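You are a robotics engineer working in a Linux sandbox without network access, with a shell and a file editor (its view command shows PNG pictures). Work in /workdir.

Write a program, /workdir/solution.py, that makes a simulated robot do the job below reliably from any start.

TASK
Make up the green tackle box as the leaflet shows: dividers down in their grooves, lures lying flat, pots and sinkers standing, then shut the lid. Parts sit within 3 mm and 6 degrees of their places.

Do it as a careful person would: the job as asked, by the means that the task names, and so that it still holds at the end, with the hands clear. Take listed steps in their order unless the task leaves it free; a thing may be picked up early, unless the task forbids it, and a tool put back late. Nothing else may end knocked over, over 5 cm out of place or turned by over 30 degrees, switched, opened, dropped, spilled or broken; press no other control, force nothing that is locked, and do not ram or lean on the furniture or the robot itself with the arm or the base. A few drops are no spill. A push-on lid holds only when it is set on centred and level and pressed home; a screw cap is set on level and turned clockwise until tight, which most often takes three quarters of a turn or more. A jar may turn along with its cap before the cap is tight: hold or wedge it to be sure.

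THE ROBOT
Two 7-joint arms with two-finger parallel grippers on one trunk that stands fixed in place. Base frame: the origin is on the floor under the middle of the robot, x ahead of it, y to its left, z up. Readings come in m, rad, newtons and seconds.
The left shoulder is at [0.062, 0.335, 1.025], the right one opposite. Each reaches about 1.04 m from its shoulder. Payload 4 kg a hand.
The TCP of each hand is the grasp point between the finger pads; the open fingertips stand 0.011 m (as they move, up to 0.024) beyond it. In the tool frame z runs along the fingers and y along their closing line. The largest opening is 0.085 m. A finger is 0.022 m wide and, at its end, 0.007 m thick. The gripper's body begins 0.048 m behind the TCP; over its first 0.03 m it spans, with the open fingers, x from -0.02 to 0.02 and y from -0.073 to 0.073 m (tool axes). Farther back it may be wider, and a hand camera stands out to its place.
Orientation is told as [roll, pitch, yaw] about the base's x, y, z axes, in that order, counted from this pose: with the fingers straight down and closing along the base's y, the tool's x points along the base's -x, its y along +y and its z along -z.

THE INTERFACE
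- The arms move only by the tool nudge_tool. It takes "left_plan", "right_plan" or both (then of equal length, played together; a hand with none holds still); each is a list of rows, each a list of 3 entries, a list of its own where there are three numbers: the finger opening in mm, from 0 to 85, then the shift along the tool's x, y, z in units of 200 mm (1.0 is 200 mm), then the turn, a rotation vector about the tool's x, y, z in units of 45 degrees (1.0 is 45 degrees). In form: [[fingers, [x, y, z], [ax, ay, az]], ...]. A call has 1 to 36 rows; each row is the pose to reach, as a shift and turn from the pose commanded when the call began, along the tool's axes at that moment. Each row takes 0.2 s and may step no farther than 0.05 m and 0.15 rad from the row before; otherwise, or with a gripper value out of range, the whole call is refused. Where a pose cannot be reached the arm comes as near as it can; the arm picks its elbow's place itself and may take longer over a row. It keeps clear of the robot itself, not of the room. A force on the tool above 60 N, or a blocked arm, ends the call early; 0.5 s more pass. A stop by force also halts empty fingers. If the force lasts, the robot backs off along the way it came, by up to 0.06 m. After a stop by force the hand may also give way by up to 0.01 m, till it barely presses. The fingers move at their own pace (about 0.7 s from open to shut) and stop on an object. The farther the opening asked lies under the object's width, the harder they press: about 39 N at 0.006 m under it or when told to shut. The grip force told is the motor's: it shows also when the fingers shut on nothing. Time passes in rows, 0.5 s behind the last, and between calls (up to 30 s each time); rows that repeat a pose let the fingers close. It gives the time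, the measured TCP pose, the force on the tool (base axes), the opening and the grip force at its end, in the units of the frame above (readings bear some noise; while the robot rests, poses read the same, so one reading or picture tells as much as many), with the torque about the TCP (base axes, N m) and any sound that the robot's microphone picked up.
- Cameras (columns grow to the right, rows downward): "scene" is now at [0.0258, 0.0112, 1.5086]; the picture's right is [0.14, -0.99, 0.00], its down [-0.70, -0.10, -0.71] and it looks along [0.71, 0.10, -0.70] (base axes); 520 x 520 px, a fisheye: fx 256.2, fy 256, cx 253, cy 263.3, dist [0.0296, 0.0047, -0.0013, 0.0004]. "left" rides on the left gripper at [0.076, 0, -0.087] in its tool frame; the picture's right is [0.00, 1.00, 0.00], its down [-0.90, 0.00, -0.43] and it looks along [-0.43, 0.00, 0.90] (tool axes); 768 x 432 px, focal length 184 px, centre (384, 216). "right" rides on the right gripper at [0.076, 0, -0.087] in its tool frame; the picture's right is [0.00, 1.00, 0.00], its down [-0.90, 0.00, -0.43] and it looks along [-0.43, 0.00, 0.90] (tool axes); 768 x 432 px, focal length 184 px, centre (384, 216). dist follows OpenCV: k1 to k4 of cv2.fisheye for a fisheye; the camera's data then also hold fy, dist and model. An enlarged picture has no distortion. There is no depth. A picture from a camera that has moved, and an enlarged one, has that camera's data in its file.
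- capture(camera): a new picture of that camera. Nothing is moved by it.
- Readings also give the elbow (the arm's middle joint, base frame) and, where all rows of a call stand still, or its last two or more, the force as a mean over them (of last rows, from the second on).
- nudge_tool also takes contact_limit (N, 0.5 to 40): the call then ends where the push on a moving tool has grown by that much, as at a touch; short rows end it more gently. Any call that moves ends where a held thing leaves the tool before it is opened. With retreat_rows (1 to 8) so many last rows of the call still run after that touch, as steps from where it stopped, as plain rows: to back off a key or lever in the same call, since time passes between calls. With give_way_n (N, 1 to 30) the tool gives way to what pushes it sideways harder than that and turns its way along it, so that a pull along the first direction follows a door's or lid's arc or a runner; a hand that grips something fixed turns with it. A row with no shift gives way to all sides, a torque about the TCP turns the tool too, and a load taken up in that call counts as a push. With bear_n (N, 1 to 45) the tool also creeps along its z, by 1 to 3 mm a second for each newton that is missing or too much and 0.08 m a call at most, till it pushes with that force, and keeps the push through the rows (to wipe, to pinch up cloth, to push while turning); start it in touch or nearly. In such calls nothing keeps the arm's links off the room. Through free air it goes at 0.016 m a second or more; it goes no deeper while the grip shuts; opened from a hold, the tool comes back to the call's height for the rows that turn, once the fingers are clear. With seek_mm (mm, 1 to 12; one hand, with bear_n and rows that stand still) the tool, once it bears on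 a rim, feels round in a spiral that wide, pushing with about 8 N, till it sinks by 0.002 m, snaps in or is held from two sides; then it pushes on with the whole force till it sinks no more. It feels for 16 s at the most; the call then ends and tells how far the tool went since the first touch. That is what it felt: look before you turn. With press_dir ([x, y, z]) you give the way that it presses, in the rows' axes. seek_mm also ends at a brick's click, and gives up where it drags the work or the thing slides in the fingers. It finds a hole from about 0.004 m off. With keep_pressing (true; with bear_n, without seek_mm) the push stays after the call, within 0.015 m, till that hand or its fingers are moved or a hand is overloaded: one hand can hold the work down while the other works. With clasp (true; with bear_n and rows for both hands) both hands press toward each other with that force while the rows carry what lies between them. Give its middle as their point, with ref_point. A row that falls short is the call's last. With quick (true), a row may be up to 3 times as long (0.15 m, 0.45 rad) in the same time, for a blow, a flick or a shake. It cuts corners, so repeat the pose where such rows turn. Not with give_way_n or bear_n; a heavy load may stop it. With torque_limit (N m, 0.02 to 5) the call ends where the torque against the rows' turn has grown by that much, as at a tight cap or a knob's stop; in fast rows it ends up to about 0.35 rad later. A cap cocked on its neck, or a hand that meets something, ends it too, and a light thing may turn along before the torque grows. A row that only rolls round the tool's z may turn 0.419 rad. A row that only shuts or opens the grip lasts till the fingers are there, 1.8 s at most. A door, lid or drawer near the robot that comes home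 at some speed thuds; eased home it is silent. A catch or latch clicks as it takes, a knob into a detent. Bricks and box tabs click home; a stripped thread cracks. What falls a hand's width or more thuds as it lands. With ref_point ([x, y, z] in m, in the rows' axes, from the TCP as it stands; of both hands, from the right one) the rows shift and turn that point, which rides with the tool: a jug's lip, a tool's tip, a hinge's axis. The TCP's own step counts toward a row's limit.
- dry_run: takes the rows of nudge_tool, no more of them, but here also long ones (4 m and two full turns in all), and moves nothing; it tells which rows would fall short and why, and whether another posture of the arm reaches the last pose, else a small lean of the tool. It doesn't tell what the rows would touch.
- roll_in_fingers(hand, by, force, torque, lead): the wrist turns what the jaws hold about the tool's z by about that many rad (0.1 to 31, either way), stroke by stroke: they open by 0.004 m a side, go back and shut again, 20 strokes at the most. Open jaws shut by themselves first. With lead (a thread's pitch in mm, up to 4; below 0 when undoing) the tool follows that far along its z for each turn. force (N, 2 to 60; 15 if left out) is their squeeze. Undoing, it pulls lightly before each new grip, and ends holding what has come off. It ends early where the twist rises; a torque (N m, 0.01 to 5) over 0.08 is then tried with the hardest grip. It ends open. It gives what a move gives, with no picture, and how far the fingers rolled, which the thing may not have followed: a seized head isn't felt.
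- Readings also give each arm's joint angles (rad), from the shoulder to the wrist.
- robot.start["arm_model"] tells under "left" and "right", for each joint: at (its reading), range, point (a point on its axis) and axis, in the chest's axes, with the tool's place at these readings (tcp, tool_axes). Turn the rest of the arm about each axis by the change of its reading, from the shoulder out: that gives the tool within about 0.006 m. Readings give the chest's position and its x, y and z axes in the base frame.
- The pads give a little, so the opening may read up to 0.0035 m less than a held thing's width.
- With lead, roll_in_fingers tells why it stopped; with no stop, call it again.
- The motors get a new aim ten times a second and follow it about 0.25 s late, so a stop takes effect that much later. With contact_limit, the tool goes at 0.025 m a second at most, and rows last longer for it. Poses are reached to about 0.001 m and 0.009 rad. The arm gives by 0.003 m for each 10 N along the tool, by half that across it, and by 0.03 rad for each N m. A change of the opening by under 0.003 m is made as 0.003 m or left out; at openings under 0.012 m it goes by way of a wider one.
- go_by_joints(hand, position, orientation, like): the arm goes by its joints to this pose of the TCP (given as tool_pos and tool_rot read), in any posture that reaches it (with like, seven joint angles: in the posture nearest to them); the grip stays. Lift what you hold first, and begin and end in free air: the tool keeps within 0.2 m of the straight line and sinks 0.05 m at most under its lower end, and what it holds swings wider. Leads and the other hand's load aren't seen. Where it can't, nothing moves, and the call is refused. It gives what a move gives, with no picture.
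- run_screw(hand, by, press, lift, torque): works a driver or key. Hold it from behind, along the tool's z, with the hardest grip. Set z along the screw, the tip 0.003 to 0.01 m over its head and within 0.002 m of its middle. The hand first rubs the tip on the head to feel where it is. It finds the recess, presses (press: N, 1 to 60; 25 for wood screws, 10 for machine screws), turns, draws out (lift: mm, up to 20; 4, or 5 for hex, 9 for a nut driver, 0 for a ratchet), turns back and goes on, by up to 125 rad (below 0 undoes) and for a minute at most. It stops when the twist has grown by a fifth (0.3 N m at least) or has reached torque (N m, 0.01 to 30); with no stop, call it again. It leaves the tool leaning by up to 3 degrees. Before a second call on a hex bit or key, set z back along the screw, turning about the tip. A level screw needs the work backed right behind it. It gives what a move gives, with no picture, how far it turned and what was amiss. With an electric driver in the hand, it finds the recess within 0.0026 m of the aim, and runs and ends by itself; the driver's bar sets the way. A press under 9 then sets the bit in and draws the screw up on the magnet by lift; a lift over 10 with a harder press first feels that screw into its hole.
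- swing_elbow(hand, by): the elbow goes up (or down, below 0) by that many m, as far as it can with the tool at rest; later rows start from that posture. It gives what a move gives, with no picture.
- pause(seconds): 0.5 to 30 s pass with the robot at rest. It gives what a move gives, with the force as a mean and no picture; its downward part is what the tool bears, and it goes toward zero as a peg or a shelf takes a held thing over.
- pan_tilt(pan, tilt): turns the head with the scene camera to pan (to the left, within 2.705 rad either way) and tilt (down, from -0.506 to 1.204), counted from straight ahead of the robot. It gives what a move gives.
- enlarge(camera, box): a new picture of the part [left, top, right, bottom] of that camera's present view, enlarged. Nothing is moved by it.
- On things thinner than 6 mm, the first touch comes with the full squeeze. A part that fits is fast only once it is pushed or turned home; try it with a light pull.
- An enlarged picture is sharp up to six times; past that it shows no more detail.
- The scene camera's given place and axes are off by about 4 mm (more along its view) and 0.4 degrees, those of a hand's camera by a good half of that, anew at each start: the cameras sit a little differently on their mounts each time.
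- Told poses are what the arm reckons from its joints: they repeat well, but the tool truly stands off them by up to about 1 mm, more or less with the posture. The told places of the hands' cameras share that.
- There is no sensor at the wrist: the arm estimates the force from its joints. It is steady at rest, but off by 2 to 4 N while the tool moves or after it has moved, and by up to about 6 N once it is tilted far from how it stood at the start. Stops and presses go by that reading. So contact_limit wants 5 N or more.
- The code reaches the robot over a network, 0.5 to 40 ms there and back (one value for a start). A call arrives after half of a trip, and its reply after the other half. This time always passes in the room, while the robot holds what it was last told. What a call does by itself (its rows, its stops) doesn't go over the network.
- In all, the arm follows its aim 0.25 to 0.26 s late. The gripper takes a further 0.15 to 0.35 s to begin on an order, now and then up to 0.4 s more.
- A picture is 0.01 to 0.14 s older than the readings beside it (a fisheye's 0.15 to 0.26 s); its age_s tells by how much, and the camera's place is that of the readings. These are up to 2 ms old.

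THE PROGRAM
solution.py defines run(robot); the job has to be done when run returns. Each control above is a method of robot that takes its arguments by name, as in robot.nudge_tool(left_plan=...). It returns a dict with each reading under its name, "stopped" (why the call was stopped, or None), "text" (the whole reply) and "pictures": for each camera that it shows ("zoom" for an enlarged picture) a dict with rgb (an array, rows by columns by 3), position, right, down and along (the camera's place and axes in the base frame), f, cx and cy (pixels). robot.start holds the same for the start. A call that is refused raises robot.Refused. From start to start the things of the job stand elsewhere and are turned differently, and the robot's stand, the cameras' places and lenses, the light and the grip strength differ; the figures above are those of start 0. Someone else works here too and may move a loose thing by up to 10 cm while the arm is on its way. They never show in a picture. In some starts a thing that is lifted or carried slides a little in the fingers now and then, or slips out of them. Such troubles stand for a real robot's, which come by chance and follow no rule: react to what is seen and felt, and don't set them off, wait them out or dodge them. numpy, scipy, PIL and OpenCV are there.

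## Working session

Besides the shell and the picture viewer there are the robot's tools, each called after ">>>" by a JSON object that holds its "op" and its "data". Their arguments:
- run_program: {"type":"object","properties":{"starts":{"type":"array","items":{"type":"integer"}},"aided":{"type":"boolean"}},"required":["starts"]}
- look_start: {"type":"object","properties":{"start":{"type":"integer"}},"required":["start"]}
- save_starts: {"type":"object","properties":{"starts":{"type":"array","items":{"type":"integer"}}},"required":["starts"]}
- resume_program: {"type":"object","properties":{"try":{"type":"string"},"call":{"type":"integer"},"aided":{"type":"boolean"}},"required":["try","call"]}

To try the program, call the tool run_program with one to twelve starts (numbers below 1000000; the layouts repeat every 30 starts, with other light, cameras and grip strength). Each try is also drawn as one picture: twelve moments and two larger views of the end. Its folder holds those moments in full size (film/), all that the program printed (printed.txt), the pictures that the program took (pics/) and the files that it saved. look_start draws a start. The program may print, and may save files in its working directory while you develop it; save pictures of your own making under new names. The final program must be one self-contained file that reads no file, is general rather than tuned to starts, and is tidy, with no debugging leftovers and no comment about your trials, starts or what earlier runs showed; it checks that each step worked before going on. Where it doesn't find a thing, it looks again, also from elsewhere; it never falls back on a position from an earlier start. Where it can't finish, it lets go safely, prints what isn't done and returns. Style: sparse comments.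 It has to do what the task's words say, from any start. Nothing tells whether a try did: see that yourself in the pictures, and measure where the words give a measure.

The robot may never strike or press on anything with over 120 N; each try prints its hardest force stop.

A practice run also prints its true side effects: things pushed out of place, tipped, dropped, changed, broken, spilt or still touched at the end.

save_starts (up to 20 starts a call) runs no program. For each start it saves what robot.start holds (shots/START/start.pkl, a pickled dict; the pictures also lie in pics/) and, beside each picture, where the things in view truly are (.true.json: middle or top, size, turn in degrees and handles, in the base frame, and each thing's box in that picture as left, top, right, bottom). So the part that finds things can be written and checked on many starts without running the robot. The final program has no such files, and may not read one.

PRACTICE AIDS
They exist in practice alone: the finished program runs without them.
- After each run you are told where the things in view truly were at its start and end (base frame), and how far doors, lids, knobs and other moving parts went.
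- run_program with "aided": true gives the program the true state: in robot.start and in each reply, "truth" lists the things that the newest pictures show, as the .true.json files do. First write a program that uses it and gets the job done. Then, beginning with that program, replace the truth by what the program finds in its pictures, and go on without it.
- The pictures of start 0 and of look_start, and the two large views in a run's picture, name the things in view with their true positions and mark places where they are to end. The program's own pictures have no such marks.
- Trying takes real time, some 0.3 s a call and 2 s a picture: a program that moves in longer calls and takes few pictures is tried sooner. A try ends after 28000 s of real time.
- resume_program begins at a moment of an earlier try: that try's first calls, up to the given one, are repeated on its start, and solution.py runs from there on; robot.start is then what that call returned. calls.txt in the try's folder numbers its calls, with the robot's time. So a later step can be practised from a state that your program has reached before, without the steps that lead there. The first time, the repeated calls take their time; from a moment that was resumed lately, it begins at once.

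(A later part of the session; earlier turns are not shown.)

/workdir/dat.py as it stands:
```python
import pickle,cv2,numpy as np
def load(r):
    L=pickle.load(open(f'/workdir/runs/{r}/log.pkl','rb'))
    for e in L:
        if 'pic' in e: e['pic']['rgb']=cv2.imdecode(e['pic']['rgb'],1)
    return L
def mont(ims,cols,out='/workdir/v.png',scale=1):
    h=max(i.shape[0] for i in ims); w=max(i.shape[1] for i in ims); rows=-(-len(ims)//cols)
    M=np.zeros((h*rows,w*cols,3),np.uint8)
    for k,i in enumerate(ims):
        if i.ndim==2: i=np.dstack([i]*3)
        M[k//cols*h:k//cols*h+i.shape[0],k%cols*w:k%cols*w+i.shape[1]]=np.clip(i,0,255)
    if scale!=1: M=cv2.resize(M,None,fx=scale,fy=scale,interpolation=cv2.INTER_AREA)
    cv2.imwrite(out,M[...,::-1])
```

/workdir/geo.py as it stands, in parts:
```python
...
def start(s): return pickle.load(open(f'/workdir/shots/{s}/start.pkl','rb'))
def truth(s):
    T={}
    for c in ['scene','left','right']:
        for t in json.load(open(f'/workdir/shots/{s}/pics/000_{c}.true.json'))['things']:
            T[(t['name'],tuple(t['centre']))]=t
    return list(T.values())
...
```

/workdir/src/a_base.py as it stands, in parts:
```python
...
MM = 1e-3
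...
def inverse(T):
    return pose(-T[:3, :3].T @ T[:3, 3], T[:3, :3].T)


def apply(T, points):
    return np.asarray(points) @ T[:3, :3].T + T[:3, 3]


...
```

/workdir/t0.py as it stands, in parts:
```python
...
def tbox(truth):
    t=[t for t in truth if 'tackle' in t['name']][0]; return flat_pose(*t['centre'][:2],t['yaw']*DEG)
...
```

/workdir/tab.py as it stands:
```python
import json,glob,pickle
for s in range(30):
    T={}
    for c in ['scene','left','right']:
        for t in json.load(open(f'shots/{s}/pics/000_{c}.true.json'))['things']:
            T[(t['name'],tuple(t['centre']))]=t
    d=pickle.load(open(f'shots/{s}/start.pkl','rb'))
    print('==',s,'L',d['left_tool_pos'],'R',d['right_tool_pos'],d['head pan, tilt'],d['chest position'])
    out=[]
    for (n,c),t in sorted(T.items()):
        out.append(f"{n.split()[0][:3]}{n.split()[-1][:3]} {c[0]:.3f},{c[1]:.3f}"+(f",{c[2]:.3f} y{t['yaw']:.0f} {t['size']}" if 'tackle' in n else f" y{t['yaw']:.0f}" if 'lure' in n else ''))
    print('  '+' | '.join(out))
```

```bash
cd /workdir && cat exp/cal.py exp/survey.py; cat lib1.py | head -120; python tab.py 2>/dev/null | head -70; cat shots/0/pics/000_scene.true.json | head -c 2500
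```

```text
def run(robot):
    robot=Spy(robot); rig=Rig(robot)
    t=robot.things('tackle')[0]; B=flat_pose(*t['centre'][:2],t['yaw']*DEG)
    def go(h,T):
        c=rig.chains[h]; sw=np.arange(-0.6,0.7,0.2); q,ok=c.solve(np.tile(T,(len(sw),1,1)),sw)
        rig.swing(h,q[np.argmin(abs(sw)+10*~ok+5*np.maximum(0,abs(q[:,6])-1.9))])
    def park(h):
        q=PARKED.copy(); q[6]=np.clip(rig.joints(h)[6],-1.6,1.6); rig.swing(h,q)
    for h in HANDS: park(h)
    pts=apply(B,corners((-135,135),(-70,70),RIM))
    for h in HANDS:
        for w in (85,50,20):
            rig.grip(h,w); robot.tag='fingers'; rig.look(h,apply(rig.tool(h),corners((-11,11),(-w/2-22,w/2+22),(-20,30))))
        rig.grip(h,85)
        T=B@pose((0,0.0,0.26),turn(Z*90*DEG)@DOWN); go(h,T)
        robot.tag='box'; rig.look(h,pts)
        for a in (-70,70):
            rig.slide(h,T@pose(rot=turn(Z*a*DEG))); rig.look(h,pts)
        rig.slide(h,T)
        for dz in (0.09,0.16):
            rig.slide(h,shifted(T,-Z*dz)); rig.look(h,pts)
        rig.slide(h,T); park(h)
    robot.save()

import pickle
def fish(p,P):
    d=np.asarray(P,float)-p['position']; x,y,z=d@p['right'],d@p['down'],d@p['along']
    r=np.hypot(x,y); t=np.arctan2(r,z); k=p['dist']; s=t*(1+k[0]*t**2+k[1]*t**4)/r
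    return np.array([p['cx']+p['f']*x*s,p['cy']+p['fy']*y*s])
def run(robot):
    log=[]; last=[robot.start]
    def keep(r,tag):
        p=dict(list(r['pictures'].values())[0]); p['rgb']=cv2.imencode('.png',p['rgb'])[1]
        log.append(dict(pic=p,tag=tag,read={k:v for k,v in last[0].items() if k not in('pictures','text')},truth=r.get('truth')))
        return p
    for h in HANDS:
        c=Chain(robot.start,h); q=PARKED.copy(); q[6]=np.sign(robot.start[h+'_joint angles'][6])*1.6
        T=c.forward(q)[0][0]
        last[0]=robot.go_by_joints(hand=h,position=T[:3,3].tolist(),orientation=Rotation.from_matrix(T[:3,:3]@DOWN).as_euler('xyz').tolist(),like=q.tolist())
    last[0]=robot.pan_tilt(pan=0,tilt=0.9)
    p=keep(robot.capture(camera='scene'),'scene')
    for x in (0.38,0.72):
        for y in (0.36,0,-0.36):
            u,v=fish(p,[x,y,0.74]); hw=64 if x<0.5 else 56
            keep(robot.enlarge(camera='scene',box=[int(u-hw),int(v-hw),int(u+hw),int(v+hw)]),'tile')
    for w,half in((85,112),(20,64)):
        last[0]=robot.nudge_tool(left_plan=[[w,[0,0,0],[0,0,0]]],right_plan=[[w,[0,0,0],[0,0,0]]])
        for h in HANDS:
            v=255 if w>50 else 250
            keep(robot.enlarge(camera=h,box=[384-half,v-half*9//16,384+half,v+half*9//16]),'fingers '+h)
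    pickle.dump(log,open('log.pkl','wb'))
import numpy as np, pickle
from scipy.spatial.transform import Rotation as Rot
R0=np.diag([-1.,1,-1]); Z=np.array([0,0,1.])
def Rz(a): return Rot.from_euler('z',a).as_matrix()
def Ry(a): return Rot.from_euler('y',a).as_matrix()
def Rx(a): return Rot.from_euler('x',a).as_matrix()
def rodr(k,a):
    K=np.array([[0,-k[2],k[1]],[k[2],0,-k[0]],[-k[1],k[0],0]])
    return np.eye(3)+np.sin(a)[...,None,None]*K+(1-np.cos(a))[...,None,None]*(K@K)
class Kin:
    def __init__(s,start,h):
        m=start['arm_model'][h]; C=np.array(start['chest axes']).T; c=np.array(start['chest position'])
        s.at=np.array(m['at']); s.lim=np.array(m['range']); s.pt=np.array(m['point'])@C.T+c
        s.ax=np.array(m['axis'])@C.T; s.ax/=np.linalg.norm(s.ax,axis=1,keepdims=True)
        s.tcp=C@m['tcp']+c; s.R=C@np.array(m['tool_axes']).T
    def fk(s,q):
        q=np.atleast_2d(q); n=len(q); R=np.tile(np.eye(3),(n,1,1)); t=np.zeros((n,3)); P=[];A=[]
        for j in range(7):
            P.append(R@s.pt[j]+t); A.append(R@s.ax[j])
            R=R@rodr(s.ax[j],q[:,j]-s.at[j]); t=P[-1]-R@s.pt[j]
        return R@s.tcp+t,R@s.R,np.stack(P,1),np.stack(A,1)
    def ik(s,p,R,q3):
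        n=len(q3); p=np.broadcast_to(p,(n,3)); R=np.broadcast_to(R,(n,3,3))
        q=np.tile([0,.7,0,1.4,0,1.1,0.],(n,1)); q[:,2]=q3; d=p-0.3*R[:,:,2]-s.pt[1]
        q[:,0]=s.ax[0,2]*np.arctan2(d[:,1],d[:,0])+0.5*q3
        for _ in range(25):
            t,Rt,P,A=s.fk(q)
            e=np.hstack([p-t,0.3*np.cross(Rt[:,:,2],R[:,:,2])])
            z=Rt[:,None,:,2]
            J=np.concatenate([np.cross(A,t[:,None]-P),0.3*(A-z*(A*z).sum(-1,keepdims=True))],-1)[:,[0,1,3,4,5]]
            dq=np.linalg.solve(J@J.transpose(0,2,1)+1e-4*np.eye(5),J@e[...,None])[...,0]
            q[:,[0,1,3,4,5]]+=dq*np.minimum(1,0.4/(abs(dq).max(1,keepdims=True)+1e-9)); q[:,3]=np.maximum(q[:,3],0.1)
        q[:,6]=np.arctan2((np.cross(Rt[:,:,0],R[:,:,0])*A[:,6]).sum(1),(Rt[:,:,0]*R[:,:,0]).sum(1))
        return q,np.linalg.norm(e,axis=1)
class Bot:
    def __init__(s,robot):
        s.r=robot; s.last=robot.start; s.w={h:robot.start[h+'_width']*1000 for h in('left','right')}; s.log=[]; s.kin={h:Kin(robot.start,h) for h in('left','right')}; s.v=0
    def pose(s,h):
        return np.array(s.last[h+'_tool_pos']), Rot.from_euler('xyz',s.last[h+'_tool_rot']).as_matrix()@R0
    def say(s,h,p,R,tag):
        p1,R1=s.pose(h); e=p1-p
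        if s.v or s.last['stopped'] or abs(e).max()>0.002: print(tag,h,'t',s.last['t'],'err',np.round(e*1000,1),np.round(np.degrees(Rot.from_matrix(R1@R.T).as_rotvec()),1),'F',s.last[h+'_force'],'w',s.last[h+'_width'],s.last[h+'_grip_force'],str(s.last['stopped'])[:70])
    def move(s,h,p,R=None,w=None,step=0.04,hold=0,**kw):
        p0,Ra=s.pose(h)
        if R is None: R=Ra
        if w is not None: s.w[h]=w
        d=Ra.T@(np.array(p)-p0); rv=Rot.from_matrix(Ra.T@R).as_rotvec()
        n=int(max(1,np.ceil(np.linalg.norm(d)/step),np.ceil(np.linalg.norm(rv)/0.14)))
        rows=[[float(min(85,s.w[h])),(d*k/n/0.2).tolist(),(rv*k/n/(np.pi/4)).tolist()] for k in range(1,n+1)]
        rows+=[rows[-1]]*hold
        s.last=s.r.nudge_tool(**{h+'_plan':rows},**kw); s.say(h,p,R,'mv')
        return s.last
    def grip(s,h,w):
        s.w[h]=w; s.last=s.r.nudge_tool(**{h+'_plan':[[w,[0,0,0],[0,0,0]]]})
        return s.last[h+'_width']*1000,s.last[h+'_grip_force']
    def go(s,h,p,R):
        k=s.kin[h]; q3=np.arange(-0.9,0.91,0.15); q,e=k.ik(np.array(p),R,q3); P=k.fk(q)[2]
        cost=abs(q3)+20*np.maximum(0,abs(q[:,6])-2.8)+1e3*e+50*np.maximum(0,P[:,3,1]-0.42); q=q[cost.argmin()]
        s.last=s.r.go_by_joints(hand=h,position=list(map(float,p)),orientation=Rot.from_matrix(R@R0).as_euler('xyz').tolist(),like=q.tolist())
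        s.say(h,p,R,'go')
        if abs(q-s.last[h+'_joint angles']).max()>0.15: print('posture',q.round(2),s.last[h+'_joint angles'])
    def shot(s,cam,box=None,tag=''):
        r=s.r.capture(camera=cam) if box is None else s.r.enlarge(camera=cam,box=[int(b) for b in box])
        p=list(r['pictures'].values())[0]
        s.log.append(dict(p,cam=cam,tag=tag,box=box,tool={h:s.pose(h) for h in('left','right')},width={h:s.last[h+'_width'] for h in('left','right')},truth=r.get('truth')))
        return p
    def save(s): pickle.dump(s.log,open('log.pkl','wb'))
def zoomat(b,cam,P,half,tag=''):
    h=cam; p,R=b.pose(h); c=R.T@(np.array(P)-p)-[0.076,0,-0.087]
    x,y,z=c[1],c@[-0.903,0,-0.43],c@[-0.43,0,0.903]
    u,v=384+183.5*x/z,216+183.5*y/z
    u=np.clip(u,half,768-half); v=np.clip(v,half*9/16,432-half*9/16)
    return b.shot(cam,[u-half,v-half*9/16,u+half,v+half*9/16],tag)
def things(b,name): return [t for t in b.last.get('truth',[]) if name in t['name']]
def near(b,name,p): return min(things(b,name),key=lambda t:np.linalg.norm(np.array(t['centre'])[:2]-np.array(p)[:2]))
def tip(w): return float(np.interp(w,[0,10,30,50,70,85],[24.4,24.3,23.5,21.5,17,11.5]))/1000
def ornt(yaw,pitch=0): return Rz(np.radians(yaw))@Ry(np.radians(pitch))@R0
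== 0 L [0.5213, 0.3983, 1.0477] R [0.3727, -0.0501, 1.0608] [0.136, 0.778] [0.0, -0.0, 1.025]
  belsin 0.455,-0.043 | belsin 0.462,0.075 | belsin 0.580,-0.071 | blupot 0.699,-0.200 | boxdiv 0.454,0.296 | boxdiv 0.459,0.329 | boxdiv 0.463,0.363 | boxdiv 0.468,0.397 | boxdiv 0.473,0.430 | boxdiv 0.478,0.464 | grelur 0.586,0.337 y-15 | grebox 0.657,0.117,0.757 y-129 [0.246, 0.121, 0.034] | oralur 0.677,0.458 y148 | redpot 0.566,-0.145 | whilur 0.591,0.497 y-43 | yelpot 0.708,-0.286
== 1 L [0.4378, 0.3226, 1.0636] R [0.3762, -0.0167, 1.0556] [0.12, 1.014] [0.0, -0.0001, 1.0247]
  belsin 0.445,0.090 | belsin 0.626,-0.074 | belsin 0.627,-0.260 | blupot 0.626,-0.321 | boxdiv 0.401,0.455 | boxdiv 0.411,0.422 | boxdiv 0.421,0.390 | boxdiv 0.431,0.358 | boxdiv 0.442,0.325 | boxdiv 0.452,0.293 | grelur 0.439,0.173 y144 | grebox 0.587,0.087,0.757 y-86 [0.246, 0.121, 0.034] | oralur 0.605,0.482 y121 | redpot 0.698,0.079 | whilur 0.624,0.279 y89 | yelpot 0.764,-0.030
== 2 L [0.4863, 0.2417, 1.0569] R [0.5173, -0.1667, 1.0285] [0.216, 0.724] [-0.0, 0.0, 1.025]
  belsin 0.492,-0.187 | belsin 0.537,-0.193 | belsin 0.765,-0.326 | blupot 0.599,-0.144 | boxdiv 0.463,0.284 | boxdiv 0.464,0.250 | boxdiv 0.465,0.216 | boxdiv 0.466,0.182 | boxdiv 0.468,0.148 | boxdiv 0.469,0.114 | grelur 0.581,0.288 y-71 | grebox 0.656,0.035,0.757 y32 [0.246, 0.121, 0.034] | oralur 0.514,0.379 y11 | redpot 0.738,-0.372 | whilur 0.668,0.398 y-78 | yelpot 0.729,-0.177
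== 3 L [0.5389, 0.3362, 1.0106] R [0.4389, -0.1357, 1.0653] [0.375, 1.201] [0.0002, 0.0002, 1.0249]
  belsin 0.437,-0.248 | belsin 0.635,-0.250 | belsin 0.645,0.016 | blupot 0.532,-0.290 | boxdiv 0.465,0.375 | boxdiv 0.469,0.342 | boxdiv 0.474,0.308 | boxdiv 0.478,0.274 | boxdiv 0.482,0.240 | boxdiv 0.487,0.207 | grelur 0.577,0.250 y-151 | grebox 0.482,-0.056,0.757 y-129 [0.246, 0.121, 0.034] | oralur 0.388,0.404 y93 | redpot 0.433,-0.307 | whilur 0.379,0.167 y-179 | yelpot 0.662,-0.032
== 4 L [0.4739, 0.2657, 1.0298] R [0.4305, -0.1616, 1.0694] [-0.133, 1.011] [0.0002, -0.0, 1.0248]
  belsin 0.441,-0.379 | belsin 0.473,-0.299 | belsin 0.540,-0.168 | blupot 0.542,0.151 | boxdiv 0.372,0.213 | boxdiv 0.372,0.247 | boxdiv 0.372,0.281 | boxdiv 0.372,0.315 | boxdiv 0.372,0.349 | boxdiv 0.372,0.383 | grelur 0.435,0.231 y102 | grebox 0.381,0.009,0.757 y-71 [0.246, 0.121, 0.034] | oralur 0.525,0.023 y113 | redpot 0.634,-0.101 | whilur 0.295,0.340 y53 | yelpot 0.358,-0.381
== 5 L [0.4537, 0.2989, 1.0485] R [0.4441, -0.121, 1.0743] [-0.101, 0.997] [0.0001, 0.0002, 1.0248]
  belsin 0.359,-0.150 | belsin 0.435,-0.322 | belsin 0.465,-0.113 | blupot 0.447,-0.240 | boxdiv 0.380,0.426 | boxdiv 0.391,0.394 | boxdiv 0.402,0.361 | boxdiv 0.413,0.329 | boxdiv 0.424,0.297 | boxdiv 0.435,0.265 | grelur 0.600,0.218 y173 | grebox 0.507,0.006,0.757 y-7 [0.246, 0.121, 0.034] | oralur 0.544,0.261 y2 | redpot 0.458,-0.158 | whilur 0.633,0.329 y-37 | yelpot 0.352,-0.223
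== 6 L [0.49, 0.2359, 1.0559] R [0.5072, -0.1964, 1.022] [0.293, 1.059] [0.0, -0.0, 1.0247]
  belsin 0.335,-0.170 | belsin 0.491,-0.150 | belsin 0.557,-0.346 | blupot 0.258,-0.006 | boxdiv 0.317,0.193 | boxdiv 0.317,0.227 | boxdiv 0.318,0.261 | boxdiv 0.319,0.295 | boxdiv 0.319,0.329 | boxdiv 0.320,0.363 | grelur 0.412,0.143 y-132 | grebox 0.444,-0.050,0.757 y-173 [0.246, 0.121, 0.034] | oralur 0.480,0.145 y-94 | redpot 0.369,-0.249 | whilur 0.491,0.332 y38 | yelpot 0.624,-0.162
== 7 L [0.5105, 0.1869, 1.0173] R [0.4578, -0.2934, 1.0583] [-0.23, 1.054] [0.0002, 0.0, 1.0248]
  belsin 0.396,-0.312 | belsin 0.396,0.048 | belsin 0.457,-0.276 | blupot 0.559,-0.296 | boxdiv 0.452,0.090 | boxdiv 0.454,0.124 | boxdiv 0.457,0.158 | boxdiv 0.459,0.192 | boxdiv 0.462,0.226 | boxdiv 0.464,0.260 | grelur 0.667,0.185 y84 | grebox 0.619,-0.059,0.757 y-106 [0.246, 0.121, 0.034] | oralur 0.549,0.193 y120 | redpot 0.740,-0.332 | whilur 0.626,0.400 y38 | yelpot 0.702,-0.240
== 8 L [0.5264, 0.3884, 1.0362] R [0.5372, -0.0773, 0.9873] [0.227, 1.037] [-0.0, -0.0, 1.0249]
  belsin 0.352,-0.150 | belsin 0.451,-0.288 | belsin 0.518,-0.243 | blupot 0.466,-0.094 | boxdiv 0.404,0.309 | boxdiv 0.408,0.343 | boxdiv 0.413,0.377 | boxdiv 0.417,0.410 | boxdiv 0.421,0.444 | boxdiv 0.425,0.478 | grelur 0.550,0.243 y43 | grebox 0.480,0.077,0.757 y5 [0.246, 0.121, 0.034] | oralur 0.607,0.407 y-71 | redpot 0.698,-0.028 | whilur 0.632,0.293 y107 | yelpot 0.464,-0.343
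== 9 L [0.4682, 0.2757, 1.0812] R [0.5234, -0.1447, 1.0221] [-0.068, 0.997] [0.0, -0.0001, 1.0248]
  belsin 0.460,-0.022 | belsin 0.554,-0.334 | belsin 0.575,-0.155 | blupot 0.503,-0.162 | boxdiv 0.408,0.437 | boxdiv 0.414,0.403 | boxdiv 0.420,0.370 | boxdiv 0.426,0.336 | boxdiv 0.432,0.303 | boxdiv 0.438,0.269 | grelur 0.576,0.495 y66 | grebox 0.575,0.030,0.757 y-90 [0.246, 0.121, 0.034] | oralur 0.635,0.229 y-82 | redpot 0.474,-0.301 | whilur 0.541,0.401 y142 | yelpot 0.462,0.045
== 10 L [0.4608, 0.2881, 1.0511] R [0.444, -0.119, 1.0878] [-0.059, 0.901] [-0.0, 0.0, 1.0248]
  belsin 0.340,-0.255 | belsin 0.522,-0.238 | belsin 0.552,-0.117 | blupot 0.344,-0.365 | boxdiv 0.368,0.261 | boxdiv 0.372,0.295 | boxdiv 0.377,0.329 | boxdiv 0.381,0.363 | boxdiv 0.386,0.396 | boxdiv 0.390,0.430 | grelur 0.406,0.492 y-152 | grebox 0.432,0.087,0.757 y-49 [0.246, 0.121, 0.034] | oralur 0.520,0.288 y1 | redpot 0.601,-0.180 | whilur 0.540,0.438 y-20 | yelpot 0.410,-0.114
== 11 L [0.4887, 0.3931, 1.0815] R [0.4552, -0.0633, 1.0209] [0.065, 0.953] [-0.0, -0.0, 1.0246]
  belsin 0.452,-0.274 | belsin 0.568,-0.142 | belsin 0.688,-0.118 | blupot 0.439,-0.211 | boxdiv 0.449,0.371 | boxdiv 0.449,0.405 | boxdiv 0.449,0.439 | boxdiv 0.450,0.269 | boxdiv 0.450,0.303 | boxdiv 0.450,0.337 | grelur 0.594,0.454 y27 | grebox 0.609,0.071,0.757 y128 [0.246, 0.121, 0.034] | oralur 0.681,0.300 y-78 | redpot 0.427,-0.116 | whilur 0.597,0.286 y76 | yelpot 0.822,-0.015
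== 12 L [0.5265, 0.3327, 1.0366] R [0.529, -0.1267, 0.9915] [-0.175, 0.892] [0.0, 0.0001, 1.0248]
  belsin 0.505,-0.141 | belsin 0.610,-0.111 | belsin 0.651,-0.323 | blupot 0.501,-0.240 | boxdiv 0.493,0.216 | boxdiv 0.497,0.250 | boxdiv 0.501,0.284 | boxdiv 0.505,0.317 | boxdiv 0.508,0.351 | boxdiv 0.512,0.385 | grelur 0.706,0.242 y138 | grebox 0.540,0.030,0.757 y179 [0.246, 0.121, 0.034] | oralur 0.625,0.268 y-168 | redpot 0.712,-0.101 | whilur 0.603,0.371 y130 | yelpot 0.711,0.115
== 13 L [0.5199, 0.452, 0.9614] R [0.446, -0.1122, 1.0567] [-0.229, 0.684] [0.0001, -0.0001, 1.0248]
  belsin 0.615,-0.098 | belsin 0.775,-0.161 | belsin 0.794,-0.036 | blupot 0.544,-0.213 | boxdiv 0.419,0.411 | boxdiv 0.423,0.377 | boxdiv 0.427,0.344 | boxdiv 0.431,0.310 | boxdiv 0.436,0.276 | boxdiv 0.440,0.242 | grelur 0.698,0.194 y-3 | grebox 0.519,0.038,0.757 y-24 [0.246, 0.121, 0.034] | oralur 0.625,0.422 y44 | redpot 0.670,-0.124 | whilur 0.612,0.260 y-179 | yelpot 0.688,-0.343
== 14 L [0.494, 0.3859, 1.0877] R [0.3759, -0.0166, 0.9853] [0.14, 0.714] [0.0001, 0.0001, 1.0246]
  belsin 0.344,-0.221 | belsin 0.431,0.112 | belsin 0.639,-0.117 | blupot 0.358,-0.085 | boxdiv 0.380,0.278 | boxdiv 0.386,0.312 | boxdiv 0.392,0.345 | boxdiv 0.397,0.379 | boxdiv 0.403,0.412 | boxdiv 0.409,0.446 | grelur 0.547,0.412 y-94 | grebox 0.540,0.082,0.757 y-88 [0.246, 0.121, 0.034] | oralur 0.644,0.449 y114 | redpot 0.429,-0.109 | whilur 0.582,0.277 y-40 | yelpot 0.681,0.084
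== 15 L [0.5037, 0.2034, 1.0478] R [0.4113, -0.2054, 1.0863] [-0.354, 0.955] [-0.0002, -0.0001, 1.0247]
  belsin 0.266,0.172 | belsin 0.442,-0.285 | belsin 0.513,-0.183 | blupot 0.557,-0.225 | boxdiv 0.342,0.207 | boxdiv 0.354,0.238 | boxdiv 0.367,0.270 | boxdiv 0.379,0.302 | boxdiv 0.391,0.333 | boxdiv 0.404,0.365 | grelur 0.421,0.087 y-18 | grebox 0.360,-0.029,0.757 y-178 [0.246, 0.121, 0.034] | oralur 0.333,0.131 y1 | redpot 0.507,-0.319 | whilur 0.569,0.330 y-84 | yelpot 0.437,-0.174
== 16 L [0.5439, 0.3384, 0.9994] R [0.506, -0.1981, 1.0095] [0.382, 0.77] [0.0, 0.0002, 1.0247]
  belsin 0.394,-0.227 | belsin 0.540,-0.401 | belsin 0.658,-0.322 | blupot 0.366,-0.061 | boxdiv 0.363,0.105 | boxdiv 0.366,0.139 | boxdiv 0.369,0.173 | boxdiv 0.372,0.207 | boxdiv 0.375,0.240 | boxdiv 0.379,0.274 | grelur 0.496,0.267 y-143 | grebox 0.567,-0.003,0.757 y146 [0.246, 0.121, 0.034] | oralur 0.497,0.430 y80 | redpot 0.517,-0.169 | whilur 0.639,0.409 y-63 | yelpot 0.385,-0.127
== 17 L [0.4677, 0.2755, 1.0902] R [0.4469, -0.1093, 1.0652] [-0.082, 0.768] [-0.0, -0.0001, 1.0248]
  belsin 0.600,-0.093 | belsin 0.738,-0.009 | belsin 0.827,-0.126 | blupot 0.537,-0.358 | boxdiv 0.491,0.506 | boxdiv 0.498,0.473 | boxdiv 0.505,0.440 | boxdiv 0.513,0.407 | boxdiv 0.520,0.374 | boxdiv 0.527,0.340 | grelur 0.553,0.253 y-148 | grebox 0.551,0.071,0.757 y-170 [0.246, 0.121, 0.034] | oralur 0.421,0.203 y-155 | redpot 0.619,-0.276 | whilur 0.713,0.225 y-96 | yelpot 0.619,-0.184
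== 18 L [0.4944, 0.2259, 0.9909] R [0.4478, -0.1037, 1.0523] [0.042, 0.965] [-0.0002, -0.0002, 1.0247]
  belsin 0.299,-0.085 | belsin 0.416,0.010 | belsin 0.559,-0.219 | blupot 0.450,-0.369 | boxdiv 0.373,0.369 | boxdiv 0.388,0.339 | boxdiv 0.404,0.308 | boxdiv 0.419,0.278 | boxdiv 0.434,0.247 | boxdiv 0.449,0.217 | grelur 0.349,0.009 y-81 | grebox 0.517,-0.046,0.757 y-94 [0.246, 0.121, 0.034] | oralur 0.353,0.427 y-176 | redpot 0.335,-0.381 | whilur 0.618,0.440 y139 | yelpot 0.389,-0.189
== 19 L [0.4624, 0.285, 1.0327] R [0.4195, -0.189, 1.075] [0.101, 0.974] [0.0002, 0.0002, 1.0247]
  belsin 0.452,-0.058 | belsin 0.630,-0.284 | belsin 0.746,-0.365 | blupot 0.797,-0.158 | boxdiv 0.512,0.347 | boxdiv 0.516,0.313 | boxdiv 0.520,0.280 | boxdiv 0.524,0.246 | boxdiv 0.528,0.212 | boxdiv 0.532,0.178 | grelur 0.482,-0.006 y177 | grebox 0.639,-0.026,0.757 y77 [0.246, 0.121, 0.034] | oralur 0.705,0.222 y59 | redpot 0.522,-0.297 | whilur 0.822,-0.040 y83 | yelpot 0.462,-0.141
== 20 L [0.4989, 0.2145, 1.0145] R [0.4949, -0.2265, 1.0502] [-0.187, 0.585] [-0.0001, -0.0001, 1.0248]
  belsin 0.410,-0.200 | belsin 0.711,-0.031 | belsin 0.733,-0.258 | blupot 0.622,-0.215 | boxdiv 0.474,0.124 | boxdiv 0.476,0.158 | boxdiv 0.478,0.192 | boxdiv 0.480,0.226 | boxdiv 0.482,0.259 | boxdiv 0.485,0.293 | grelur 0.694,0.253 y160 | grebox 0.536,-0.042,0.757 y155 [0.246, 0.121, 0.034] | oralur 0.652,0.405 y160 | redpot 0.551,-0.377 | whilur 0.600,0.295 y65 | yelpot 0.617,0.106
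== 21 L [0.4693, 0.2744, 1.062] R [0.4499, -0.0948, 1.0703] [0.257, 0.867] [-0.0002, 0.0, 1.0248]
  belsin 0.361,-0.231 | belsin 0.488,-0.167 | belsin 0.593,-0.300 | blupot 0.525,-0.470 | boxdiv 0.429,0.194 | boxdiv 0.441,0.226 | boxdiv 0.454,0.258 | boxdiv 0.466,0.289 | boxdiv 0.479,0.321 | boxdiv 0.491,0.352 | grelur 0.334,0.117 y-78 | grebox 0.515,0.057,0.757 y177 [0.246, 0.121, 0.034] | oralur 0.557,0.199 y-105 | redpot 0.534,-0.133 | whilur 0.335,0.426 y-45 | yelpot 0.604,-0.184
== 22 L [0.4633, 0.2838, 1.078] R [0.4538, -0.0783, 1.0885] [0.412, 0.742] [0.0001, -0.0001, 1.0248]
  belsin 0.449,-0.072 | belsin 0.497,-0.190 | belsin 0.508,-0.394 | blupot 0.569,-0.315 | boxdiv 0.525,0.240 | boxdiv 0.525,0.274 | boxdiv 0.525,0.308 | boxdiv 0.525,0.342 | boxdiv 0.525,0.376 | boxdiv 0.525,0.410 | grelur 0.530,0.490 y-20 | grebox 0.572,0.066,0.757 y76 [0.246, 0.121, 0.034] | oralur 0.453,0.340 y-71 | redpot 0.652,-0.141 | whilur 0.619,0.321 y-99 | yelpot 0.638,-0.305
== 23 L [0.416, 0.1953, 1.0712] R [0.5169, -0.1677, 1.0231] [0.131, 1.011] [-0.0001, -0.0001, 1.0249]
  belsin 0.334,-0.161 | belsin 0.341,-0.086 | belsin 0.485,-0.296 | blupot 0.280,-0.203 | boxdiv 0.306,0.188 | boxdiv 0.311,0.222 | boxdiv 0.316,0.256 | boxdiv 0.321,0.289 | boxdiv 0.326,0.323 | boxdiv 0.332,0.356 | grelur 0.236,0.253 y-88 | grebox 0.457,0.016,0.757 y-76 [0.246, 0.121, 0.034] | oralur 0.302,0.432 y167 | redpot 0.368,-0.409 | whilur 0.498,0.206 y35 | yelpot 0.541,-0.251
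== 24 L [0.4814, 0.2515, 1.0317] R [0.5336, -0.0997, 0.988] [-0.201, 0.855] [-0.0, -0.0001, 1.0247]
  belsin 0.403,-0.289 | belsin 0.611,-0.212 | belsin 0.691,-0.198 | blupot 0.456,-0.060 | boxdiv 0.397,0.191 | boxdiv 0.398,0.225 | boxdiv 0.399,0.259 | boxdiv 0.401,0.293 | boxdiv 0.402,0.327 | boxdiv 0.404,0.361 | grelur 0.625,0.379 y178 | grebox 0.465,0.064,0.757 y-14 [0.246, 0.121, 0.034] | oralur 0.634,0.306 y96 | redpot 0.560,-0.122 | whilur 0.453,0.435 y37 | yelpot 0.401,-0.400
== 25 L [0.5142, 0.3586, 1.0349] R [0.3762, -0.0069, 1.0606] [0.014, 0.901] [0.0001, -0.0001, 1.0248]
  belsin 0.313,-0.025 | belsin 0.428,-0.272 | belsin 0.444,-0.108 | blupot 0.533,-0.001 | boxdiv 0.299,0.267 | boxdiv 0.307,0.300 | boxdiv 0.316,0.333 | boxdiv 0.325,0.366 | boxdiv 0.334,0.399 | boxdiv 0.343,0.431 | grelur 0.475,0.294 y-111 | grebox 0.363,0.109,0.757 y-16 [0.246, 0.121, 0.034] | oralur 0.550,0.296 y48 | redpot 0.323,-0.264 | whilur 0.554,0.139 y-101 | yelpot 0.439,-0.054
== 26 L [0.5105, 0.186, 1.0501] R [0.476, -0.2626, 1.0667] [-0.255, 0.899] [-0.0, 0.0, 1.0247]
  belsin 0.461,-0.136 | belsin 0.582,-0.250 | belsin 0.697,-0.328 | blupot 0.697,-0.218 | boxdiv 0.463,0.143 | boxdiv 0.475,0.174 | boxdiv 0.488,0.206 | boxdiv 0.501,0.237 | boxdiv 0.514,0.269 | boxdiv 0.526,0.300 | grelur 0.616,0.110 y146 | grebox 0.649,-0.089,0.757 y167 [0.246, 0.121, 0.034] | oralur 0.689,0.225 y-162 | redpot 0.521,-0.314 | whilur 0.650,0.411 y163 | yelpot 0.442,-0.076
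== 27 L [0.4684, 0.2757, 1.0403] R [0.5268, -0.1332, 1.006] [-0.04, 0.77] [-0.0, -0.0, 1.0249]
  belsin 0.519,-0.150 | belsin 0.620,-0.231 | belsin 0.628,-0.384 | blupot 0.419,0.113 | boxdiv 0.457,0.259 | boxdiv 0.461,0.293 | boxdiv 0.464,0.326 | boxdiv 0.467,0.360 | boxdiv 0.470,0.394 | boxdiv 0.474,0.428 | grelur 0.642,0.335 y76 | grebox 0.539,0.079,0.757 y90 [0.246, 0.121, 0.034] | oralur 0.678,0.218 y-42 | redpot 0.681,-0.167 | whilur 0.673,0.125 y-165 | yelpot 0.559,-0.211
== 28 L [0.4879, 0.2381, 0.9977] R [0.4378, -0.1403, 1.0498] [0.052, 0.965] [-0.0, -0.0, 1.0247]
  belsin 0.417,-0.097 | belsin 0.520,-0.410 | belsin 0.631,-0.221 | blupot 0.369,-0.122 | boxdiv 0.453,0.338 | boxdiv 0.459,0.304 | boxdiv 0.464,0.270 | boxdiv 0.469,0.237 | boxdiv 0.475,0.203 | boxdiv 0.480,0.170 | grelur 0.381,0.410 y121 | grebox 0.570,-0.032,0.757 y115 [0.246, 0.121, 0.034] | oralur 0.621,0.365 y-31 | redpot 0.367,-0.257 | whilur 0.359,0.013 y-91 | yelpot 0.454,-0.312
== 29 L [0.4398, 0.3208, 1.0852] R [0.4555, -0.0616, 1.0801] [0.023, 0.969] [-0.0002, 0.0001, 1.0248]
  belsin 0.377,0.147 | belsin 0.381,-0.008 | belsin 0.483,-0.049 | blupot 0.377,-0.233 | boxdiv 0.377,0.295 | boxdiv 0.389,0.326 | boxdiv 0.402,0.358 | boxdiv 0.414,0.389 | boxdiv 0.427,0.421 | boxdiv 0.439,0.452 | grelur 0.494,0.180 y-95 | grebox 0.640,0.040,0.757 y96 [0.246, 0.121, 0.034] | oralur 0.518,0.305 y-33 | redpot 0.521,-0.228 | whilur 0.568,0.380 y41 | yelpot 0.503,-0.110
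{"time_s": 0.0, "things": [{"name": "green tackle box", "centre": [0.657, 0.117, 0.757], "size": [0.246, 0.121, 0.034], "yaw": -129.0, "tilt": 0, "foot_top_z": [0.74, 0.774], "box": [217, 260, 277, 317]}, {"name": "box divider", "centre": [0.478, 0.464, 0.761], "size": [0.003, 0.055, 0.03], "yaw": -98.0, "tilt": 0, "foot_top_z": [0.746, 0.775], "box": [142, 302, 153, 318]}, {"name": "box divider", "centre": [0.473, 0.43, 0.761], "size": [0.003, 0.055, 0.03], "yaw": -98.0, "tilt": 0, "foot_top_z": [0.746, 0.775], "box": [150, 304, 160, 320]}, {"name": "box divider", "centre": [0.468, 0.397, 0.761], "size": [0.003, 0.055, 0.03], "yaw": -98.0, "tilt": 0, "foot_top_z": [0.746, 0.775], "box": [157, 306, 168, 323]}, {"name": "box divider", "centre": [0.463, 0.363, 0.761], "size": [0.003, 0.055, 0.03], "yaw": -98.0, "tilt": 0, "foot_top_z": [0.746, 0.775], "box": [166, 309, 176, 326]}, {"name": "box divider", "centre": [0.459, 0.329, 0.761], "size": [0.003, 0.055, 0.03], "yaw": -98.0, "tilt": 0, "foot_top_z": [0.746, 0.775], "box": [174, 312, 184, 328]}, {"name": "box divider", "centre": [0.454, 0.296, 0.761], "size": [0.003, 0.055, 0.03], "yaw": -98.0, "tilt": 0, "foot_top_z": [0.746, 0.775], "box": [184, 314, 192, 331]}, {"name": "green minnow lure", "centre": [0.586, 0.337, 0.748], "size": [0.078, 0.02, 0.016], "yaw": -15.0, "tilt": 3, "foot_top_z": [0.739, 0.757], "box": [182, 287, 195, 303]}, {"name": "white popper lure", "centre": [0.591, 0.497, 0.748], "size": [0.078, 0.022, 0.017], "yaw": -43.0, "tilt": 3, "foot_top_z": [0.739, 0.758], "box": [144, 282, 161, 293]}, {"name": "orange crank lure", "centre": [0.677, 0.458, 0.748], "size": [0.054, 0.024, 0.017], "yaw": 148.0, "tilt": 3, "foot_top_z": [0.739, 0.758], "box": [163, 269, 175, 278]}, {"name": "yellow shot pot", "centre":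 [0.708, -0.286, 0.753], "size": [0.028, 0.028, 0.026], "yaw": -88.0, "tilt": 0, "foot_top_z": [0.74, 0.766], "box": [346, 282, 354, 292]}, {"name": "blue swivel pot", "centre": [0.699, -0.2, 0.753], "size": [0.028, 0.028, 0.026], "yaw": 10.0, "tilt": 0, "foot_top_z": [0.74, 0.766]}, {"name": "red bead pot", "centre": [0.566, -0.145, 0.753], "size": [0.028, 0.028, 0.026], "yaw": -104.0, "tilt": 0, "foot_top_z": [0.74, 0.766], "box": [312, 308, 321, 318]}, {"name": "bell sinker", "centre": [0.462, 0.075, 0.753], "size": [0.016, 0.016, 0.027], "yaw": 171.0, "tilt": 0, "foot_top_z": [0.74, 0.767]}, {"name": "bell sinker", "centre": [0.455, -0.043, 0.753], "size": [0.016, 0.016, 0.027],
```

View /workdir/start0/pics/000_scene.png

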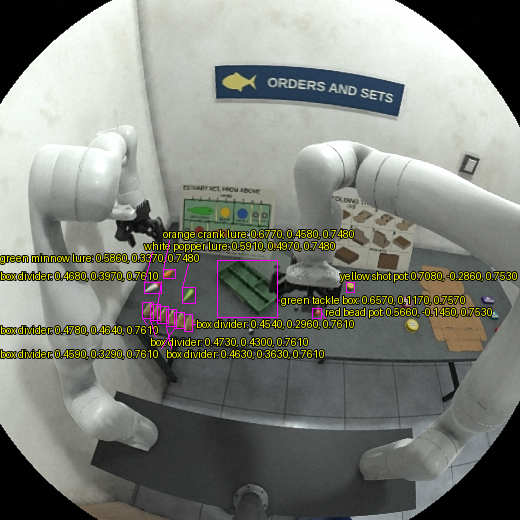

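```bash
cd /workdir
python - <<'E'
import pickle,numpy as np
s=pickle.load(open('shots/0/start.pkl','rb'))
print(s.keys())
for h in('left','right'):
    m=s['arm_model'][h]; print(np.round(m['range'],2).tolist()); print(np.round(m['point'],3).tolist())
E
cat geo.py | head -30
python - <<'E'
from t0 import *
# things in the box frame that lie near the lid
for s in range(30):
    tr=geo.truth(s); B=tbox(tr)
    out=[]
    for t in tr:
        p=apply(inverse(B),t['centre'])/MM
        if 'tackle' not in t['name'] and abs(p[0])<190 and abs(p[1])<200 and (p[1]>0 or abs(p[1])<120): out.append(f"{t['name'][:7]} {p[0]:.0f},{p[1]:.0f}")
    print(s,' | '.join(out))
E
```

```text
dict_keys(['stopped', 'text', 't', 'left_tool_pos', 'left_tool_rot', 'left_force', 'left_torque', 'left_width', 'left_grip_force', 'left_joint angles', 'left_elbow', 'right_tool_pos', 'right_tool_rot', 'right_force', 'right_torque', 'right_width', 'right_grip_force', 'right_joint angles', 'right_elbow', 'chest position', 'chest axes', 'head pan, tilt', 'pictures', 'arm_model'])
[[-3.05, 3.05], [-2.2, 2.2], [-3.05, 3.05], [0.03, 2.53], [-3.05, 3.05], [-2.04, 2.04], [-3.05, 3.05]]
[[0.06, 0.33, -0.128], [0.062, 0.335, 0.0], [0.152, 0.303, 0.188], [0.242, 0.259, 0.373], [0.428, 0.35, 0.345], [0.521, 0.398, 0.332], [0.521, 0.398, 0.165]]
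[[-3.05, 3.05], [-2.2, 2.2], [-3.05, 3.05], [0.03, 2.53], [-3.05, 3.05], [-2.04, 2.04], [-3.05, 3.05]]
[[0.06, -0.33, -0.128], [0.063, -0.334, 0.0], [0.113, -0.307, 0.202], [0.155, -0.269, 0.405], [0.298, -0.122, 0.366], [0.373, -0.05, 0.346], [0.373, -0.05, 0.178]]
import numpy as np, cv2, pickle, json
def project(p,P):
    d=np.asarray(P,float)-p['position']
    x,y,z=d@p['right'],d@p['down'],d@p['along']
    if p.get('model')=='fisheye':
        r=np.hypot(x,y)+1e-12; t=np.arctan2(r,z); k=p['dist']
        s=t*(1+k[0]*t**2+k[1]*t**4+k[2]*t**6+k[3]*t**8)/r
        return np.stack([p['cx']+p['f']*x*s,p['cy']+p['fy']*y*s],-1)
    z=np.maximum(z,1e-6)
    return np.stack([p['cx']+p['f']*x/z,p['cy']+p['f']*y/z],-1)
def ray(p,uv):
    uv=np.asarray(uv,float)
    x=(uv[...,0]-p['cx'])/p['f']; y=(uv[...,1]-p['cy'])/p.get('fy',p['f'])
    if p.get('model')=='fisheye':
        rd=np.hypot(x,y)+1e-12; t=rd.copy(); k=p['dist']
        for _ in range(8): t=rd/(1+k[0]*t**2+k[1]*t**4+k[2]*t**6+k[3]*t**8)
        x,y,z=x/rd*np.sin(t),y/rd*np.sin(t),np.cos(t)
    else: z=np.ones_like(x)
    d=x[...,None]*p['right']+y[...,None]*p['down']+z[...,None]*p['along']
    return d/np.linalg.norm(d,axis=-1,keepdims=True)
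def onz(p,uv,z):
    d=ray(p,uv); return p['position']+d*((z-p['position'][2])/d[...,2])[...,None]
def topview(p,z,x0,x1,y0,y1,res):
    X,Y=np.meshgrid(np.arange(x1,x0,-res),np.arange(y1,y0,-res),indexing='ij')
    uv=project(p,np.stack([X,Y,np.full_like(X,z)],-1)).astype(np.float32)
    return cv2.remap(p['rgb'],uv[...,0],uv[...,1],cv2.INTER_LINEAR)
def start(s): return pickle.load(open(f'/workdir/shots/{s}/start.pkl','rb'))
def truth(s):
    T={}
    for c in ['scene','left','right']:
0 
1 white p -189,50 | yellow  129,168 | red bea 16,110 | bell si 163,28
2 box div -100,195 | box div -117,166
3 yellow  -132,125 | blue sw 150,186 | bell si 178,86 | bell si -159,81
4 orange  34,141 | blue sw -82,198
5 
6 yellow  -165,133 | blue sw 179,-66 | red bea 99,188 | bell si 123,106 | bell si -34,105
7 yellow  151,130
8 green m 84,159
9 yellow  -15,-113 | bell si 52,-115 | bell si 185,0
10 box div -173,66 | orange  -94,198
11 bell si -143,163
12 yellow  -169,-88 | red bea -174,128 | bell si 32,172 | bell si -72,140
13 box div -173,184 | box div -155,154 | bell si 143,-85
14 yellow  3,141 | red bea 187,-118 | bell si -34,-108
15 green m -65,-114 | yellow  -72,148 | bell si -148,159
16 blue sw 134,160 | red bea -51,166
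17 bell si -170,111 | bell si -20,170
18 yellow  152,-118 | bell si -49,-105 | bell si 170,54
19 box div 175,150 | green m -16,157 | yellow  -152,147 | bell si -73,175
20 blue sw -151,120 | bell si -154,-84 | bell si 47,196
21 green m 184,-50 | red bea -29,189
22 box div 157,88 | bell si -164,86
23 white p -174,86
24 box div -111,173 | box div -104,140 | box div -97,107
25 box div -106,168 | box div -105,134 | white p 175,81
26 blue sw -76,115 | bell si 173,88 | bell si 29,172
27 box div 180,82 | blue sw 34,120
28 white p 130,172 | bell si 6,166
29 green m 154,131 | yellow  -135,152 | bell si -72,165
```

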